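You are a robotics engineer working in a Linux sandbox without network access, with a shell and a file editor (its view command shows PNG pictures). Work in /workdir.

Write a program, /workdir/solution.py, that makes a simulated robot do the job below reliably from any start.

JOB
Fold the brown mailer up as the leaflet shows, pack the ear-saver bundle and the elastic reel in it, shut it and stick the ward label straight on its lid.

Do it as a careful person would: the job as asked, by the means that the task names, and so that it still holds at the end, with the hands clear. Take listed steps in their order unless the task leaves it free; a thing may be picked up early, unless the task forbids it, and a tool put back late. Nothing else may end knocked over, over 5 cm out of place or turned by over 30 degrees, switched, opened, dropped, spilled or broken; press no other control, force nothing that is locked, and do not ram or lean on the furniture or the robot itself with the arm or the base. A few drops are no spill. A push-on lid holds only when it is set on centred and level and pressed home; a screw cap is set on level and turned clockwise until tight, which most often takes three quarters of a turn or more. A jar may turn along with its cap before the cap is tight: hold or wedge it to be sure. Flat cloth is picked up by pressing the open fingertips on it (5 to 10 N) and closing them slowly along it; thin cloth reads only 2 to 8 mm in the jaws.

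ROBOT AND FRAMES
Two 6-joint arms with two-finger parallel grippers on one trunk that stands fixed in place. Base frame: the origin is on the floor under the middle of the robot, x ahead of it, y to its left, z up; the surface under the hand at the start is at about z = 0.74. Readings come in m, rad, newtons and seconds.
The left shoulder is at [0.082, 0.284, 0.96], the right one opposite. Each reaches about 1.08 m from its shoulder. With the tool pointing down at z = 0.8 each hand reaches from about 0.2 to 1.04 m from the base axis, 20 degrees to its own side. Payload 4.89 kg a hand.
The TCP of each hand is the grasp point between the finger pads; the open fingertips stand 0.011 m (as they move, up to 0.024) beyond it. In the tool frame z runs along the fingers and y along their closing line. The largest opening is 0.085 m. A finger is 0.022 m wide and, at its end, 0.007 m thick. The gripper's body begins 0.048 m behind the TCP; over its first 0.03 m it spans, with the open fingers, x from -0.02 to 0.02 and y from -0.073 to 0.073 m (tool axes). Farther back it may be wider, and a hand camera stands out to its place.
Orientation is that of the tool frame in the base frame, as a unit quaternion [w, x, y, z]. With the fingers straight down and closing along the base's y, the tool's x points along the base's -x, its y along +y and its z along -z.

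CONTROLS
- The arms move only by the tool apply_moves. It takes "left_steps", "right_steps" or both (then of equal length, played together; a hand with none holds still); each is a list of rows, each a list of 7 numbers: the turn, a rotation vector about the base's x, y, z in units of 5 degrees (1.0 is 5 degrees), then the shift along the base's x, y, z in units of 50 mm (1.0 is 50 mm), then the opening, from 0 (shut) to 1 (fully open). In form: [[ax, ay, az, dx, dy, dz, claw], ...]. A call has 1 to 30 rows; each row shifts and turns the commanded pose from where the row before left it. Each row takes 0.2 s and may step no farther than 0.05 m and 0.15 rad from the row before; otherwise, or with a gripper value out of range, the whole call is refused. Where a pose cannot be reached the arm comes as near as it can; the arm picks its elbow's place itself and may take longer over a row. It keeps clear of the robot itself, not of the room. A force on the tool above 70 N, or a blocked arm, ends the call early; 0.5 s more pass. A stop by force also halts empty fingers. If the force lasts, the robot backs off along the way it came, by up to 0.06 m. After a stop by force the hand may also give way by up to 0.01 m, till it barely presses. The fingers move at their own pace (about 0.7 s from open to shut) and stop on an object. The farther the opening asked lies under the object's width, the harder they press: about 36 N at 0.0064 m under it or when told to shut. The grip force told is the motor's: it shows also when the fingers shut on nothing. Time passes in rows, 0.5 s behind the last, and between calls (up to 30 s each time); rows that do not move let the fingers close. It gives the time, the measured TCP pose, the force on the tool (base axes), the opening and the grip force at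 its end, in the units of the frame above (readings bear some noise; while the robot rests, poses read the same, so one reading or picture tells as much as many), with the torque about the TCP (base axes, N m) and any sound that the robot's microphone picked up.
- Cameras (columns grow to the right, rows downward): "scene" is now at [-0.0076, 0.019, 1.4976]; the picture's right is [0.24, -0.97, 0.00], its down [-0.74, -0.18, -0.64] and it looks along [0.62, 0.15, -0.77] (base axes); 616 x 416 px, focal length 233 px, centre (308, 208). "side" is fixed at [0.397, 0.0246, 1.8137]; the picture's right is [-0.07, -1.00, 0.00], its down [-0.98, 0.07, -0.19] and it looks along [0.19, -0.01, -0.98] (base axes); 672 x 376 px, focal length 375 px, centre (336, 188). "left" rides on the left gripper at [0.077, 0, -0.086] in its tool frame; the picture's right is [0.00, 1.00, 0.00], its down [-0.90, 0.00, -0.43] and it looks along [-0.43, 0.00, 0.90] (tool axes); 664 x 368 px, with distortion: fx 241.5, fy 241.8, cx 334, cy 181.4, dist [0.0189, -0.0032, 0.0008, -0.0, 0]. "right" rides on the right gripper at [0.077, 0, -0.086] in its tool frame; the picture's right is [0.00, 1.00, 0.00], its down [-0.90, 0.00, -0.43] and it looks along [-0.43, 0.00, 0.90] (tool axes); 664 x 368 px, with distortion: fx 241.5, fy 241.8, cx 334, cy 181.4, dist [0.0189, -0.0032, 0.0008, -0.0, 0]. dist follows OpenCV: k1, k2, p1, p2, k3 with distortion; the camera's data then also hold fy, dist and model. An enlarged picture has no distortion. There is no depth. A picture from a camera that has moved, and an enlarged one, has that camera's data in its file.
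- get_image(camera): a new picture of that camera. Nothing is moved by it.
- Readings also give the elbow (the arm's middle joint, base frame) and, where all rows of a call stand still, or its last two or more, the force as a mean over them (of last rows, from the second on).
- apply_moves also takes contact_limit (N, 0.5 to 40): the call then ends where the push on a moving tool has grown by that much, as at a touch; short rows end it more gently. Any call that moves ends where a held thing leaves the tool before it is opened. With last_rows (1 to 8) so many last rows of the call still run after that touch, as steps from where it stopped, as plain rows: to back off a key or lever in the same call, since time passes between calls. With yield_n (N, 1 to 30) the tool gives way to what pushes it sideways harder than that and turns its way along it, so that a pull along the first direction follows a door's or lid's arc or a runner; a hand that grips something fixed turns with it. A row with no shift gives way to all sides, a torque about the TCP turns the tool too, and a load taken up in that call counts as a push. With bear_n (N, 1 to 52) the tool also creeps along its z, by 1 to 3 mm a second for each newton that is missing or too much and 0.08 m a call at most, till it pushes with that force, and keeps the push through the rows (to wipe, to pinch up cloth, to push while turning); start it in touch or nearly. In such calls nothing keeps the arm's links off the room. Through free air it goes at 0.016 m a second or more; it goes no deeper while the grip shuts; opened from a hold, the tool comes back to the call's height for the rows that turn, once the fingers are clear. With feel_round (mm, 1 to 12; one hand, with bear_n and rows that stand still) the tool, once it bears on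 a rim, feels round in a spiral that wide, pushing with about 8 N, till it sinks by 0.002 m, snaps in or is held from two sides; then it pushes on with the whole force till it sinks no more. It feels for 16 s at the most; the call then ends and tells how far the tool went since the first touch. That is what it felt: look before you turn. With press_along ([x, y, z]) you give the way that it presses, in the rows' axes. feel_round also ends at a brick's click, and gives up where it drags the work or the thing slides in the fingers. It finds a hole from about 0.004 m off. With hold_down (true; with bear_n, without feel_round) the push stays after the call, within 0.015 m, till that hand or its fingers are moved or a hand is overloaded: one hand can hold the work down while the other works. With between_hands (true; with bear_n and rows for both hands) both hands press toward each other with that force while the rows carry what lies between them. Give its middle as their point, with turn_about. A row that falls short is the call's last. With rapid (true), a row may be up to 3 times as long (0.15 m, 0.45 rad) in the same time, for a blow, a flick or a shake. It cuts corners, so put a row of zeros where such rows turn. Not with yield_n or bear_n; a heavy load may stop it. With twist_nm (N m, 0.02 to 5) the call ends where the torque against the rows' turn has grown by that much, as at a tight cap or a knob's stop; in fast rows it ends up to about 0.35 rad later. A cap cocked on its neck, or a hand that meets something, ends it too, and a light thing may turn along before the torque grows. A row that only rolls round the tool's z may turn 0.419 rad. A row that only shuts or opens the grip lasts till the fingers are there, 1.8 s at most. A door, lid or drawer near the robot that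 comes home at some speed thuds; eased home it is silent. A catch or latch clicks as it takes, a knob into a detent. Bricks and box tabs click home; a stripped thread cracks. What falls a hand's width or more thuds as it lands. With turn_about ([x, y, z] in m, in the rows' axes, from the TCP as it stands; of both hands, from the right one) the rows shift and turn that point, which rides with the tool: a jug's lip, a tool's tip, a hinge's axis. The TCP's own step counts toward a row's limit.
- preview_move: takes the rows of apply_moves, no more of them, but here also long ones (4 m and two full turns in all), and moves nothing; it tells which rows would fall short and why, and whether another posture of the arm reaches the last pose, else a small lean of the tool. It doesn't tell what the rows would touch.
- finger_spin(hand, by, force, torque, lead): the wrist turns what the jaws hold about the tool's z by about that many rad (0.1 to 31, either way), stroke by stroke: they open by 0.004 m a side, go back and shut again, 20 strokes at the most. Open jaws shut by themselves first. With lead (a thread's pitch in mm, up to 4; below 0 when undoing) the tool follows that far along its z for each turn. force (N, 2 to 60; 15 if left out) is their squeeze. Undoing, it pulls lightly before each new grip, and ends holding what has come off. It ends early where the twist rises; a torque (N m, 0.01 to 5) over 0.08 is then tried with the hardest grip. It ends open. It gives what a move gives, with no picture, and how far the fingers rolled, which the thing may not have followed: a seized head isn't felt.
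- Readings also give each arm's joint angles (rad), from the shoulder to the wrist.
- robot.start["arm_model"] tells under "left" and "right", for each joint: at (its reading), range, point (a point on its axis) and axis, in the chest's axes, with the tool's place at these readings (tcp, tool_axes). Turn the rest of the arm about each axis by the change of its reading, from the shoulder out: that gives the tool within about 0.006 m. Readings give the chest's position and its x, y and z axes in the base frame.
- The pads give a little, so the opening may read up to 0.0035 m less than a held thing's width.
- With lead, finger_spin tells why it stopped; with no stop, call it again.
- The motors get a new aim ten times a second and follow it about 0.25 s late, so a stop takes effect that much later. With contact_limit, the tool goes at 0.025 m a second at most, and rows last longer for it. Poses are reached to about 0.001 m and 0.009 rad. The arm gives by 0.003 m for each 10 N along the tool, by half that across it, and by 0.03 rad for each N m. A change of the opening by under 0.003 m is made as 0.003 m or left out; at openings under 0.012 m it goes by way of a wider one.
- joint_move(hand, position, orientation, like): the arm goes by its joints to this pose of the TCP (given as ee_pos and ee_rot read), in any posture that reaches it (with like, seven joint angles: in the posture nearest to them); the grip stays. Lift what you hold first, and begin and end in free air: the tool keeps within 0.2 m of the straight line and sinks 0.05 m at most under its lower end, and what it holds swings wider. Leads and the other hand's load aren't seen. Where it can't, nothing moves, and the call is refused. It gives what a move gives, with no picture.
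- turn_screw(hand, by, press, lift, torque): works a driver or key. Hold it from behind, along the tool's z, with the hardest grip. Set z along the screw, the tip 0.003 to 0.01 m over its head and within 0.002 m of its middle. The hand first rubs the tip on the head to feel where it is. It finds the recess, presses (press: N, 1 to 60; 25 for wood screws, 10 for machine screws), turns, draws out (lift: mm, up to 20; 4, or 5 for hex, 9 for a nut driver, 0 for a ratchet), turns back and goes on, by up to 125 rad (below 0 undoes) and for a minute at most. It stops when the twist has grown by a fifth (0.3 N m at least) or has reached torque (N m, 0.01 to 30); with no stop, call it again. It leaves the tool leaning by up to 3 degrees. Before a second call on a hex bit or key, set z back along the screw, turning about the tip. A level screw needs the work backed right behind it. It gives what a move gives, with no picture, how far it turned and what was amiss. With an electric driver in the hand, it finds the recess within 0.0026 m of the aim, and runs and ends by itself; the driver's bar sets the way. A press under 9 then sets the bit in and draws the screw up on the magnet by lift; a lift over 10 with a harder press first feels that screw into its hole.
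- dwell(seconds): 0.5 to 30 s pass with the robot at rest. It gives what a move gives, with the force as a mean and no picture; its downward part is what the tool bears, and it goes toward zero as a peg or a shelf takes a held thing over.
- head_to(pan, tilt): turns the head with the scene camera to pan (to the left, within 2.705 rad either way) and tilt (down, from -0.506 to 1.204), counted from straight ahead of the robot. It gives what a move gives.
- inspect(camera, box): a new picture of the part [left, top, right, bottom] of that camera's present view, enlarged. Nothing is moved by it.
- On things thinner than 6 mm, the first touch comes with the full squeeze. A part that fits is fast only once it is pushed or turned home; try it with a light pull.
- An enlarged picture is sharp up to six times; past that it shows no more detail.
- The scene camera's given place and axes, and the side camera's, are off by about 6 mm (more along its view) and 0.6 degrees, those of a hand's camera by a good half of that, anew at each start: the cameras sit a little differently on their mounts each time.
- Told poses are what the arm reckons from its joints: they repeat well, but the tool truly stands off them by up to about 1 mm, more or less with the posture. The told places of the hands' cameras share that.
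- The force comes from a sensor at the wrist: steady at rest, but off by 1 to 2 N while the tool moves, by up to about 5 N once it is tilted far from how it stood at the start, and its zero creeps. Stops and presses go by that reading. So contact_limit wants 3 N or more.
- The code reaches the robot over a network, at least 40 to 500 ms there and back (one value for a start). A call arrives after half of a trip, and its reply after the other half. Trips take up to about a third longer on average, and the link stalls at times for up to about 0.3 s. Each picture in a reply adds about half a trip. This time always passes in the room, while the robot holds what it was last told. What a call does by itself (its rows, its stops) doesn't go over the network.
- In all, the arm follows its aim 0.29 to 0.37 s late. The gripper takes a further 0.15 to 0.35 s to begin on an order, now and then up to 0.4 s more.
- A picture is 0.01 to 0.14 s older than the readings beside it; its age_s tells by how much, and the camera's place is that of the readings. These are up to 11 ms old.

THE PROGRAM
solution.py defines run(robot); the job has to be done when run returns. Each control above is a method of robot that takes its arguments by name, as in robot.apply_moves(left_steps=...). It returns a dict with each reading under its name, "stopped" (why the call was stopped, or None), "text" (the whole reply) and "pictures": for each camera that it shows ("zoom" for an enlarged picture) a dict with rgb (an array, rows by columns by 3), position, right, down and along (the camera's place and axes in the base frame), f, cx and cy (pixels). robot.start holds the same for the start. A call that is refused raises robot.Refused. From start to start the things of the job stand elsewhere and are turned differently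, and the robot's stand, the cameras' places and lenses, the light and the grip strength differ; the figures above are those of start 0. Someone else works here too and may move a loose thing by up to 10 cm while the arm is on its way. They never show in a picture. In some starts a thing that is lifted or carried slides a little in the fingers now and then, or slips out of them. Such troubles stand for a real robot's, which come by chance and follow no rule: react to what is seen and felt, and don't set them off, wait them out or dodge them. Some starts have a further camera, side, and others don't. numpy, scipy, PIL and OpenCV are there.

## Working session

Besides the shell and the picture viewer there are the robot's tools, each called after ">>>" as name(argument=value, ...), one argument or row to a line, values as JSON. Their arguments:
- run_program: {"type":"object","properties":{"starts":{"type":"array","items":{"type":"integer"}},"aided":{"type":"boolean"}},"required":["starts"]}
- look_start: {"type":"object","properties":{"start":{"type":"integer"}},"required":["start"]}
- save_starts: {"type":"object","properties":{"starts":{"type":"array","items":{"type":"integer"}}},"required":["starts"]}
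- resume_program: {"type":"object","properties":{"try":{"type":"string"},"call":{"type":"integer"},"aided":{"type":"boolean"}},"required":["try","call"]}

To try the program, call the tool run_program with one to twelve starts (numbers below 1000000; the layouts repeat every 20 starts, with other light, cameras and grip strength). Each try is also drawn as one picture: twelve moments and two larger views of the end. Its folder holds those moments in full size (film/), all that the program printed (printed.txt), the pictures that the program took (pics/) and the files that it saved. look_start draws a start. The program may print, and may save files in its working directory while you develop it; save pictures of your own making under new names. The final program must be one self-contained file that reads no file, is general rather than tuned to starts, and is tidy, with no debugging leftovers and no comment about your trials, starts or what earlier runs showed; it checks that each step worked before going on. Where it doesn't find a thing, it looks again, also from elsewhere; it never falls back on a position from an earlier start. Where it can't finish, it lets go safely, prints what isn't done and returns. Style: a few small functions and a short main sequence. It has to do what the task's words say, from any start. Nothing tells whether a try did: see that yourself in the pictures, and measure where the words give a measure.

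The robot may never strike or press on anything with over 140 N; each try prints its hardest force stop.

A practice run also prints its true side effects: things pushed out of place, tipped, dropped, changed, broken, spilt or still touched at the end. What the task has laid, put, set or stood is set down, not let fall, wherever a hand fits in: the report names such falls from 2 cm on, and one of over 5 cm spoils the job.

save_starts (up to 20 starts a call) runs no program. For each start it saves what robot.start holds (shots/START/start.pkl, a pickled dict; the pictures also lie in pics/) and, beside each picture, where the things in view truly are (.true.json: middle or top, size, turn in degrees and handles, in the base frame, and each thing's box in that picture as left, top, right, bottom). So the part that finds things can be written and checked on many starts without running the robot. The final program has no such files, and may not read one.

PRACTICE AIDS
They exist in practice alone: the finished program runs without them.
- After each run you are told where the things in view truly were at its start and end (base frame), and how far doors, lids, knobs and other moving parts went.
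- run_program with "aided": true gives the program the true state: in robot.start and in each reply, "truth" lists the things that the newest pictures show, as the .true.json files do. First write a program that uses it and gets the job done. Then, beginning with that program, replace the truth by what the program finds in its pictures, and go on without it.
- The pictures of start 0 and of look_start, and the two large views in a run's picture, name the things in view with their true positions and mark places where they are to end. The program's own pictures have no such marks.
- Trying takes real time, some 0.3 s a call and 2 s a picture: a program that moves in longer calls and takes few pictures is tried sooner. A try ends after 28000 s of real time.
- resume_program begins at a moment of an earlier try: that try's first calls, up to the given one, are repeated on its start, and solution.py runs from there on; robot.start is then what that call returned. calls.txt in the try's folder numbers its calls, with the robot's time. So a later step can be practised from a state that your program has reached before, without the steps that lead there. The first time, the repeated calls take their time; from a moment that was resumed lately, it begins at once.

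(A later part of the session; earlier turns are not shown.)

```bash
cd /workdir; wc -l dev/p*.py; cat dev/mkd; ls runs | tail -20
```

```text
  253 dev/p0_base.py
  298 dev/p1_view.py
  486 dev/p2_moves.py
  192 dev/p3_plan.py
  294 dev/p4_bench.py
  195 dev/p5_job.py
 1718 total
#!/bin/bash
# dev build: all parts + wrapper; extra python lines as args
cd /workdir/dev; cat p0_base.py p1_view.py p2_moves.py p3_plan.py p4_bench.py p5_job.py w.py > ../solution.py; for l in "$@"; do echo "$l" >> ../solution.py; done; python -m py_compile ../solution.py
050_start42
050_start43
050_start47
050_start53
050_start55
051_start42
052_start42
053_start60
053_start61
053_start62
053_start63
053_start64
053_start65
053_start68
053_start69
053_start71
053_start72
054_start65
055_start72
056_start72
```

```bash
cd /workdir/dev; cat p0_base.py p1_view.py
```

```text
"""Fold a roll-end mailer, pack it, shut it and label it, with two arms.

Lengths are in mm and angles in degrees. Most moves are written in the mailer's frame: the origin lies under
the middle of its floor, x runs to its right along the front wall, y toward the lid and z up from the table.
"""
import re
from collections import namedtuple
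from contextlib import suppress
from itertools import permutations, product

import cv2
import numpy as np
from scipy import ndimage, optimize
from scipy.spatial.transform import Rotation

LEFT, RIGHT = -1, 1
NAME = {LEFT: 'left', RIGHT: 'right'}
X, Y, Z = np.eye(3)
FRONT = -Y
TABLE = 740


class Failed(Exception):
    """A step did not work."""


# ---------------------------------------------------------------- geometry

def cos_sin(angle):
    return np.cos(np.radians(angle)), np.sin(np.radians(angle))


def unit(v):
    v = np.asarray(v, float)
    return v / np.linalg.norm(v, axis=-1, keepdims=True)


def turn(axis, angle):
    return Rotation.from_rotvec(np.multiply.outer(np.radians(angle), unit(axis))).as_matrix()


def wrap(angle, period=360):
    return (angle + period / 2) % period - period / 2


def lean(x=0, y=0):
    """The direction from the fingertips to the wrist, leaning by these angles toward x and y."""
    return unit([np.tan(np.radians(x)), np.tan(np.radians(y)), 1])


def finger_reach(width):
    """How far the fingertips stand beyond the TCP at this opening."""
    return np.sqrt(57.5 ** 2 - (width / 2 - 5.7) ** 2) - 33.2


class Pose(namedtuple('Pose', 'p R width')):
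    """The TCP's place, the tool's axes and the opening of a hand."""

    def by(self, x=0, y=0, z=0, width=None):
        return Pose(self.p + (x, y, z), self.R, self.width if width is None else width)

    def above(self, height, width=None):
        return self.by(z=max(0, height - self.tip[2]), width=width)

    @property
    def tip(self):
        return self.p + self.R[..., 2] * finger_reach(self.width)


def tip_at(point, up, camera, width=0, finger=None):
    """The pose with the fingertips' middle at point, the wrist toward up and the camera toward camera.

    With finger, a direction, point is the inner edge of the fingertip on that side."""
    z = -unit(up)
    x = unit(camera - z * np.dot(camera, z))
    y = np.cross(z, x)
    aside = 0 if finger is None else np.sign(y @ finger) * width / 2
    return Pose(np.asarray(point, float) - z * finger_reach(width) - y * aside, np.c_[x, y, z], width)


def touching(point, normal, up, camera=FRONT, gap=0):
    """The pose with the shut fingertips against a face that has this point and normal."""
    R = tip_at(point, up, camera).R
    return tip_at(point + normal * (np.abs(normal @ R[:, :2]) @ (11, 6.5) + gap), up, camera)


class Frame:
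    """A place and a turn on the table."""

    def __init__(self, x, y, yaw):
        self.origin, self.yaw, self.R = np.array([x, y, TABLE], float), yaw, turn(Z, yaw)

    @property
    def place(self):
        return np.array([*self.origin[:2], self.yaw])

    def to_base(self, points):
        return self.origin + np.asarray(points, float) @ self.R.T

    def from_base(self, points):
        return (points - self.origin) @ self.R

    def pose_to_base(self, pose):
        return Pose(self.to_base(pose.p), self.R @ pose.R, pose.width)

    def pose_from_base(self, pose):
        return Pose(self.from_base(pose.p), self.R.T @ pose.R, pose.width)


# ---------------------------------------------------------------- the arms

UPPER_ARM, FOREARM, WRIST_ASIDE, WRIST_LINK, WRIST_TO_TCP = 425, 392, 134, 100, 242
Posture = namedtuple('Posture', 'balls radii span roll')


def posture(hand, shoulder, p, R):
    """The arm for TCP poses in the base frame: balls that cover it, the span from its shoulder to its
    wrist and the angle of its last joint."""
    z = R[..., 2]
    wrist = p - WRIST_TO_TCP * z
    flat = (wrist - shoulder)[..., :2]
    aside = np.arcsin(np.minimum(1, WRIST_ASIDE / np.linalg.norm(flat, axis=-1)))
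    pan = np.arctan2(flat[..., 1], flat[..., 0]) - hand * aside
    out = np.stack([np.cos(pan), np.sin(pan), 0 * pan], -1)
    inward = hand * np.cross(Z, out)
    link = unit(np.cross(z, np.cross(Z, out)))
    end = wrist - WRIST_LINK * link - WRIST_ASIDE * inward
    span = np.linalg.norm(end - shoulder, axis=-1)
    along = unit(end - shoulder)
    part = np.clip((UPPER_ARM ** 2 - FOREARM ** 2 + span ** 2) / (2 * span), -UPPER_ARM, UPPER_ARM)[..., None]
    elbow = shoulder + part * along + np.sqrt(UPPER_ARM ** 2 - part ** 2) * np.cross(along, np.cross(Z, out))
    roll = np.degrees(np.arctan2(-(R[..., 1] * link).sum(-1), -(R[..., 0] * link).sum(-1)))
    rods = [(p - 30 * z - 42 * R[..., 1], p - 30 * z + 42 * R[..., 1], 3, 20),
            (p - 64 * z - 45 * R[..., 1], p - 64 * z + 45 * R[..., 1], 2, 22),
            (p - 96 * z + 80 * R[..., 0], p, 1, 28),
            (p - 105 * z, wrist - 25 * z, 4, 42),
            (end + WRIST_ASIDE * inward - 25 * link, end - 20 * inward, 3, 45),
            (end, elbow, 7, 45),
            (elbow + 138 * inward, shoulder + 138 * inward, 7, 62),
            (shoulder + 0 * p, shoulder - 120 * Z + 0 * p, 2, 70)]
    balls = [a + (b - a) * t for a, b, n, _ in rods for t in np.linspace(0, 1, n)]
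    return Posture(np.stack(balls, -2).astype('f'), np.array([r for *_, n, r in rods for _ in range(n)], 'f'), span, roll)


def gap_between(balls, radii, others, other_radii):
    squares = (balls ** 2).sum(-1)[..., None] + (others ** 2).sum(-1)[..., None, :] - 2 * balls @ np.swapaxes(others, -1, -2)
    return (np.sqrt(np.abs(squares)) - (radii[:, None] + other_radii)).min((-2, -1))


class Arms:
    """Moves the hands through poses given in the present frame."""

    def __init__(self, robot):
        self.robot, self.reply, self.clicks = robot, robot.start, 0
        self.frame = Frame(0, 0, 0)
        chest = np.array(robot.start['chest position'])
        self.shoulder = {h: (chest + robot.start['arm_model'][NAME[h]]['point'][0]) * 1000 for h in NAME}
        self.aims = {h: self.measured(h) for h in NAME}

    def measured(self, hand):
        w, x, y, z = self.reply[NAME[hand] + '_ee_rot']
        return Pose(np.array(self.reply[NAME[hand] + '_ee_pos']) * 1000, Rotation.from_quat([x, y, z, w]).as_matrix(),
                    float(np.clip(self.reply[NAME[hand] + '_width'] * 1000, 0, 85)))

    def aim(self, hand):
        return self.frame.pose_from_base(self.aims[hand])

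    def force(self, hand):
        return np.array(self.reply.get(NAME[hand] + '_mean force', self.reply[NAME[hand] + '_force'])) @ self.frame.R

    def roll(self, hand, pose):
        pose = self.frame.pose_to_base(pose)
        return posture(hand, self.shoulder[hand], pose.p, pose.R).roll

    def settle(self, hand):
        self.aims[hand] = self.measured(hand)._replace(width=self.aims[hand].width)

    def wait(self, seconds):
        self.reply = self.robot.dwell(seconds=seconds)

    def rows(self, hand, path):
        return [[*map(float, Rotation.from_matrix(b.R @ a.R.T).as_rotvec(degrees=True) / 5),
                 *map(float, (b.p - a.p) / 50), float(b.width / 85)] for a, b in zip([self.aims[hand]] + path, path)]

    def interpolate(self, ways, step):
        """Equally long paths from the hands' aims through their poses, by at most step a row."""
        paths = {h: [self.aims[h]] for h in ways}
        for hand, path in paths.items():
            for b in ways[hand]:
                a = path[-1]
                spin = Rotation.from_matrix(b.R @ a.R.T).as_rotvec()
                count = np.ceil(max(0.1, np.linalg.norm(b.p - a.p) / step, np.linalg.norm(spin) / 0.14) - 1e-6)
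                path += [Pose(a.p + (b.p - a.p) * t, Rotation.from_rotvec(spin * t).as_matrix() @ a.R, b.width)
                         for t in np.arange(1, count + 1) / count]
        count = max(map(len, paths.values()))
        return {h: path[1:] + path[-1:] * (count - len(path)) for h, path in paths.items()}

    def play(self, paths, **options):
        """Runs the paths. Returns whether a touch ended them early."""
        while any(paths.values()):
            part = {h: path[:30] for h, path in paths.items()}
            self.reply = self.robot.apply_moves(**{NAME[h] + '_steps': self.rows(h, part[h]) for h in part}, **options)
            self.clicks += sum(line.count('click') for line in self.reply['text'].splitlines() if 'heard' in line)
            self.aims.update({h: part[h][-1] for h in part})
            stopped = self.reply['stopped'] or ''
            if not stopped and all(np.linalg.norm(self.measured(h).p - self.aims[h].p) < 30 for h in part):
                paths = {h: path[30:] for h, path in paths.items()}
                continue
            row = int(re.search(r'row (\d+)|$', stopped)[1] or 1)
            rest = {h: paths.get(h, [])[row:] or [self.aims[h]] for h in NAME}
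            for hand in NAME if stopped else part:
                self.settle(hand)
            if 'left the tool' in stopped:
                paths = self.interpolate(rest, 45)
            elif 'contact_limit' in options and stopped:
                return True
            else:
                raise Failed('an arm did not get there: ' + (stopped or 'out of reach'))
        return False

    def move_both(self, ways, step=45, **options):
        ways = {h: [self.frame.pose_to_base(pose) for pose in poses] for h, poses in ways.items()}
        return self.play(self.interpolate(ways, step), **options)

    def move(self, hand, poses, step=45, **options):
        return self.move_both({hand: poses}, step, **options)

    def fly_both(self, ways, step=45):
        """A move through free air, after which the hands' aims are where they stand."""
        self.move_both(ways, step)
        for hand in ways:
            self.settle(hand)

    def fly(self, hand, poses, step=45):
        self.fly_both({hand: poses}, step)

    def travel(self, goals, height, bend=0):
        """Hands rise to this height and go to their goals from above, without winding a wrist past its stop.
        The way bends away from the shoulder by bend."""
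        ways = {}
        for hand, goal in goals.items():
            start, over = self.aim(hand).above(height), goal.above(height)
            ways[hand] = [start]
            for t in (0.25, 0.5, 0.75):
                point = (1 - t) * start.tip + t * over.tip
                point += 4 * t * (1 - t) * bend * unit((point - self.frame.from_base(self.shoulder[hand])) * (1, 1, 0))
                pose = tip_at(point, -(1 - t) * start.R[:, 2] - t * over.R[:, 2], start.R[:, 0], goal.width)
                unwind = self.roll(hand, pose) - (1 - t) * self.roll(hand, start) - t * self.roll(hand, over)
                ways[hand].append(pose._replace(R=pose.R @ turn(Z, unwind)))
            ways[hand] += [over, goal]
        self.fly_both(ways)


# ---------------------------------------------------------------- pictures

class View:
    """A picture from a hand's camera: where it was taken from and how card-like, blue or dark each pixel is."""

    def __init__(self, picture, hand, mount_error=np.zeros(6)):
        self.hand = hand
        self.K = np.array([[picture['f'], 0, picture['cx'] - 0.5],
                           [0, picture.get('fy', picture['f']), picture['cy'] - 0.5], [0, 0, 1]])
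        left, _, right = np.linalg.svd([picture['right'], picture['down'], picture['along']])
        self.told_axes, self.told_position = left @ right, np.array(picture['position']) * 1000
        self.correct(mount_error)
        rgb = cv2.undistort(picture['rgb'], self.K, np.array(picture.get('dist', np.zeros(5)), float))
        rgb = cv2.GaussianBlur(rgb.astype('f'), (0, 0), 0.7)
        darkest = rgb.min(2)
        self.rgb = rgb / np.median(rgb[darkest >= np.percentile(darkest, 88)], axis=0)
        red, green, blue = np.moveaxis(self.rgb, 2, 0)
        self.light = self.rgb.mean(2)
        self.brown = np.clip((red - blue) / (red + blue + 0.06) / 0.26, 0, 1.3)
        self.blue = np.clip(((blue - red) / (red + blue + 0.1) - 0.05) / 0.19, 0, 1) * (blue > 1.05 * green)
        self.dark = np.clip((0.67 - self.rgb.max(2)) / 0.22, 0, 1)
        self.pale = np.clip(self.light, 0, 1) * np.clip(1.2 - self.brown, 0, 1)
        self.clear = np.ones_like(self.light)
        self.clear[:3] = self.clear[-3:] = self.clear[:, :3] = self.clear[:, -3:] = 0

    def hide_fingers(self, pose):
        """Leaves out the pixels that the camera's own gripper covers."""
        half, reach = pose.width / 2, finger_reach(pose.width)
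        finger = (13, half - 2, reach + 2), (13, half + 11, reach + 2), (15, half + 23, reach - 42), (15, half - 2, reach - 42)
        links = finger[2], finger[3], (21, half + 34, reach - 46), (21, 76, -62), (21, 8, -58)
        for part in (finger, links, ((21, 0, -47), (21, 40, -47), (24, 40, -70), (24, 0, -70))):
            for side in NAME:
                corners = np.array([(x * i, y * side, z) for x, y, z in part for i in (-1, 1)])
                cv2.fillConvexPoly(self.clear, cv2.convexHull(self.project(pose.p + corners @ pose.R.T).astype('i')), 0)

    def hide_balls(self, balls, radii):
        for ball, radius in zip(balls, radii):
            if (ball - self.position) @ self.axes[2] > radius:
                outline = self.project(ball + 1.35 * radius * unit(np.argwhere(np.ones((4, 4, 4))) - 1.5))
                cv2.fillConvexPoly(self.clear, cv2.convexHull(outline.astype('i')), 0)

    def correct(self, mount_error):
        """Allows for the camera's shift and turn on its mount."""
        self.position = self.told_position + mount_error[:3] @ self.told_axes
        self.axes = Rotation.from_rotvec(mount_error[3:], degrees=True).as_matrix() @ self.told_axes

    def project(self, points):
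        seen = (points - self.position) @ self.axes.T @ self.K.T
        return np.clip(seen[..., :2] / np.maximum(seen[..., 2:], 1), -9000, 9000)

    def sample(self, image, points):
        """An image of this view's size, read at a grid of points in the room."""
        return read(image, self.project(points))

    def silhouette(self, solids, zoom=1):
        mask = np.zeros(np.multiply(self.light.shape, zoom), 'u1')
        for solid in solids:
            corners = ((self.project(solid) + 0.5) * zoom - 0.5) * 8
            cv2.fillConvexPoly(mask, cv2.convexHull(corners.round().astype('i')), 1, shift=3)
        return mask


def read(image, pixels):
    pixels = pixels.astype('f')
    return cv2.remap(image.astype('f', copy=False), pixels[..., 0], pixels[..., 1], cv2.INTER_LINEAR)


# ---------------------------------------------------------------- shapes

def prism(outline, bottom, top):
    return np.array([(x, y, z) for z in (bottom, top) for x, y in outline], float)


def block(x0, x1, y0, y1, bottom, top):
    return prism([(x0, y0), (x1, y0), (x1, y1), (x0, y1)], bottom, top)


def disc(radius, bottom, top):
    return prism(radius * np.transpose(cos_sin(np.arange(0, 360, 15))), bottom, top)


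def mirrored(half):
    return half + [(-x, y) for x, y in half[::-1]]


def mailer_panels():
    """For each panel: the panel it hangs on, its direction and distance from the middle, and its outline."""
    panels = {'floor': (None, Y, 0, mirrored([(103.3, -56.5), (103.3, 56.5)])),
              'front': ('floor', -Y, 56.5, mirrored([(100, -56.5), (100, -118.5)])),
              'back': ('floor', Y, 56.5, mirrored([(100, 56.5), (100, 119.5)])),
              'lid': ('back', Y, 119.5, mirrored([(92, 119.5), (92, 228)])),
              'tuck': ('lid', Y, 228, mirrored([(86.5, 228), (86.5, 265), (82, 278), (68, 284)]))}
    ear = [(100, 57.5), (147, 57.5), (151, 65), (151, 100), (126, 114.5), (100, 116)]
    sides = {'front ear': ('front', 100, [(x, -y) for x, y in ear]),
             'back ear': ('back', 100, ear),
             'wing': ('lid', 92, [(92, 121), (105, 124), (121, 135), (144, 166), (144, 203), (92, 220)]),
             'outer wall': ('floor', 103.3, [(103.3, -57), (166.3, -57), (166.3, 57), (103.3, 57)]),
             'wall top': ('outer wall', 166.3, [(166.3, -53.5), (173.2, -53.5), (173.2, 53.5), (166.3, 53.5)]),
             'inner wall': ('wall top', 173.2, [(173.2, -53.5), (233, -50.5), (233, 50.5), (173.2, 53.5)])}
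    for name, (parent, hinge, outline) in sides.items():
        for side in NAME:
            panels[name, side] = (parent if parent in panels else (parent, side), side * X, hinge,
                                  [(side * x, y) for x, y in outline])
    return panels


PANELS = mailer_panels()
Thing = namedtuple('Thing', 'colour solids marks level yaws least_score')
LABEL = block(-38, 38, -35, 35, 0, 0.3)
LABEL_ON_LID = np.array([18, 0, 64])
BLUE_ENDS = [block(-70, -20, -13, 13, 0, 19), block(20, 70, -13, 13, 0, 19)]
FEEDER_TOP = [block(-56, -40, -56, 55, 74, 75), block(40, 56, -56, 55, 74, 75), block(-56, 56, -10, 55, 74, 75)]
LABEL_ON_FEEDER = np.array([0, -47.5, 75.5])
THINGS = {'bundle': Thing('blue', BLUE_ENDS, BLUE_ENDS, 10, range(0, 180, 10), 0.9),
          'reel': Thing('dark', [disc(27, 0, 19)], [disc(27, 0, 19)], 10, [0], 1),
          'feeder': Thing('dark', [block(-60, 60, -59, 59, 0, 75)], FEEDER_TOP, 75, range(0, 360, 6), 0.9)}
ITEMS = ('bundle', 'reel')


def mailer(folds):
    """The mailer's panels as solids, with its creases folded by these angles."""
    placed, solids = {None: (np.eye(3), np.zeros(3))}, []
    for name, (parent, outward, distance, outline) in PANELS.items():
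        R, shift = placed[parent]
        hinge = outward * distance + 1.5 * Z
        fold = turn(np.cross(outward, Z), folds.get(name, 0))
        placed[name] = R @ fold, shift + R @ (hinge - fold @ hinge)
        solids.append(prism(outline, 0, 3) @ placed[name][0].T + placed[name][1])
    return solids


BLANK = Thing('brown', mailer({}), mailer({}), 0, range(0, 360, 4), 0.9)


def edge_samples(solids, spacing=7):
    """Points along the edges of prisms, as corner numbers and how far between them each lies."""
    samples, first = [], 0
    for solid in solids:
        n = len(solid) // 2
        for a, b in [(k + i, k + (i + 1) % n) for k in (0, n) for i in range(n)] + [(i, i + n) for i in range(n)]:
            count = int(np.linalg.norm(solid[a] - solid[b]) / spacing + 0.4)
            samples += [(first + a, first + b, (i + 0.5) / count) for i in range(count)]
        first += len(solid)
    a, b, part = np.transpose(samples)
    return a.astype(int), b.astype(int), part[:, None]


def along_edges(solids, samples):
    corners = np.vstack(solids)
    return corners[samples[0]] * (1 - samples[2]) + corners[samples[1]] * samples[2]


# ---------------------------------------------------------------- finding things

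def round_kernel(radius):
    return cv2.getStructuringElement(cv2.MORPH_ELLIPSE, (2 * radius + 1,) * 2)


def level_grid(middle, radius, cell, z):
    steps = np.arange(-radius, radius + cell / 2, cell)
    xs, ys = np.meshgrid(middle[0] + steps, middle[1] + steps)
    return np.stack([xs, ys, np.full_like(xs, z, float)], -1)


def footprint(solids, grid):
    mask = np.zeros(grid.shape[:2], 'u1')
    for solid in solids:
        cells = (solid[:, :2] - grid[0, 0, :2]) / (grid[0, 1, 0] - grid[0, 0, 0])
        cv2.fillConvexPoly(mask, cv2.convexHull((cells * 8).round().astype('i')), 1, shift=3)
    return mask


def search(views, colour, solids, grid, yaws, allowed=1):
    """Where a shape stands out in this colour on the grid's level: a list of (contrast, x, y, yaw)."""
    cell = grid[0, 1, 0] - grid[0, 0, 0]
    seen = sum(v.sample(v.clear, grid) for v in views)
    shade = (sum(v.sample(np.minimum(getattr(v, colour), 1) * v.clear, grid) for v in views) + 0.004) / (seen + 0.01)
    size = np.linalg.norm(np.vstack(solids)[:, :2], axis=1).max()
    rim = int(np.ceil(np.clip(size / 5, 10, 25) / cell))
    patch = level_grid((0, 0), (np.ceil(size / cell) + rim + 1) * cell, cell, 0)
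    scores = []
    for yaw in yaws:
        turned = [solid @ turn(Z, yaw).T for solid in solids]
        inside = footprint(turned, patch)
        around = cv2.dilate(inside, round_kernel(rim)) - inside + 3 * (footprint([np.vstack(turned)], patch) - inside)
        scores.append(cv2.filter2D(shade, -1, inside / inside.sum() - around / around.sum()))
    contrast, best_yaw = np.max(scores, axis=0) * allowed, np.take(yaws, np.argmax(scores, axis=0))
    peaks = (contrast == ndimage.maximum_filter(contrast, int(40 / cell))) & (contrast > 0.36)
    return sorted(zip(contrast[peaks], *grid[peaks].T[:2], best_yaw[peaks]), reverse=True)[:20]


def match_edges(view, colour, solids, samples, reach):
    """Looks across a shape's outline for the step in colour. Returns which samples found it, where, the
    outline's normals there and how many samples were in sight."""
    pixels = view.project(along_edges(solids, samples))
    corners = view.project(np.vstack(solids))
    normals = unit((corners[samples[1]] - corners[samples[0]])[:, ::-1] * (1, -1) + 1e-9)
    mask = view.silhouette(solids, 2)
    sides = read(mask, (pixels[:, None] + normals[:, None] * np.array([[-1], [1]]) + 0.5) * 2 - 0.5)
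    normals *= np.sign(sides[:, :1] - sides[:, 1:])
    offsets = np.arange(-reach - 3, reach + 3.1, 0.5)
    lines = pixels[:, None] + normals[:, None] * offsets[:, None]
    in_sight = (np.abs(sides[:, 0] - sides[:, 1]) > 0.7) & (read(view.clear, lines).min(1) > 0.9)
    profile = read(getattr(view, colour), lines)
    step = profile[:, :-8] - profile[:, 8:]
    peak = np.argmax(step[:, 2:-2] * (1 - 0.3 * np.abs(offsets[6:-6]) / reach), axis=1) + 6
    rows, near = np.arange(len(peak))[:, None], peak[:, None] + np.arange(-5, 6)
    slope = np.maximum(0, profile[rows, near - 1] - profile[rows, near + 1]) ** 2 + 1e-9
    found = pixels + normals * ((slope * offsets[near]).sum(1) / slope.sum(1))[:, None]
    good = in_sight & (step[rows[:, 0], peak - 4] > 0.3)
    return good, found[good], normals[good], in_sight.sum()


def fit(views, colour, shape, guess, doubt, reaches=(10, 5, 3)):
    """Fits the numbers of shape(numbers), a list of solids, to its outlines in the views. doubt tells how far
    each may be from its guess. Returns the numbers and the share of the outline that agrees."""
    numbers = guess = np.array(guess, float)
    samples = edge_samples(shape(guess))
    for reach in reaches:
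        solids = shape(numbers)
        matches = [match_edges(view, colour, solids, samples, reach) for view in views]

        def misses(trial):
            points = along_edges(shape(trial), samples)
            return np.concatenate([((view.project(points[good]) - found) * normals).sum(1)
                                   for view, (good, found, normals, _) in zip(views, matches)])

        def costs(trial):
            miss = misses(trial) / (reach / 4)
            return np.r_[np.sign(miss) * np.sqrt(np.log1p(miss ** 2)), (trial - guess) / doubt]

        numbers = optimize.least_squares(costs, numbers, x_scale=doubt, max_nfev=15).x
    return numbers, (np.abs(misses(numbers)) < 1.5).sum() / (sum(m[3] for m in matches) + 10)


def sweep(views, colour, shape, guess, spans):
    """Moves each number in turn, within its span, to where the shape covers most of the colour."""
    weights = [(np.minimum(getattr(view, colour), 1) - 0.5) * view.clear for view in views]

    def cover(numbers):
        solids = shape(numbers)
        return sum((view.silhouette(solids) * weight).sum() for view, weight in zip(views, weights))

    numbers = np.array(guess, float)
    for scale in (1, 0.5, 0.15):
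        for change in np.diag(spans)[np.nonzero(spans)] * scale:
            trials = [(cover(numbers + change * t) - 25 * abs(t), t) for t in np.linspace(-1, 1, 11)]
            numbers = numbers + change * max(trials)[1]
    return numbers


def locate(views, thing, grid, allowed=1):
    """The place on the table that fits a thing best, or None."""
    found = []
    for contrast, *guess in search(views, thing.colour, thing.marks, grid, thing.yaws, allowed):
        place, agreement = fit(views, thing.colour, lambda n: standing(thing.solids, n), guess, (12, 12, 25), (10, 8, 6, 4, 3))
        found.append((contrast + agreement, *place))
    return np.array(max(found)[1:]) if found and max(found)[0] > thing.least_score else None


def reel_in_box(view, frame):
    """The place of the reel in the box's shade, told by its pale core in a black ring, or None."""
    grid = frame.to_base(level_grid((0, 0), 110, 1, 22))
    radius = np.linalg.norm(level_grid((0, 0), 22, 1, 0), axis=-1)
    match = cv2.matchTemplate(view.sample(np.log(view.rgb[..., 0] + 0.03), grid), (radius < 11.5).astype('f'),
                              cv2.TM_CCOEFF_NORMED, mask=((radius > 9) & (radius < 22)).astype('f'))
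    grid = grid[22:-22, 22:-22]
    match = np.nan_to_num(match, posinf=0) * view.sample(view.clear, grid)
    return np.array([*grid.reshape(-1, 3)[match.argmax(), :2], frame.yaw]) if match.max() > 0.55 else None


def fit_label(views, frame, middle, pitch=0):
    """How far the label's middle is from this point of the frame (x, y) and how far it is turned, or None."""
    def shape(numbers):
        x, y, skew, more_pitch, roll = numbers
        R = turn(X, -pitch - more_pitch) @ turn(Y, roll) @ turn(Z, skew)
        return [frame.to_base(LABEL @ R.T + middle + (x, y, 0))]

    doubt = (6, 6, 8) + (0.5 + pitch / 10,) * 2
    fits = [fit(views, 'pale', shape, (x, y, skew, 0, 0), doubt, (14, 8, 5, 3))
            for x, y, skew in [(0, 0, 0)] + [(x, y, skew) for x in (-10, 10) for y in (-10, 10) for skew in (-18, 0, 18)]]
    numbers, agreement = max(fits, key=lambda result: result[1])
    return numbers[:3] if agreement > 0.4 else None


def facing_label(views, place):
    """The feeder's place, turned by quarters till its front is the side with the white label."""
    def darkness(turned):
        patch = Frame(*turned).to_base(level_grid((0, -34), 20, 2, LABEL_ON_FEEDER[2]))
        return sum(view.sample(view.dark * view.clear, patch).sum() for view in views)

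    return min((place + (0, 0, angle) for angle in (0, 90, 180, -90)), key=darkness)


def standing(solids, place, z=0):
    return [Frame(*place[:3]).to_base(solid + z * Z) for solid in solids]
```

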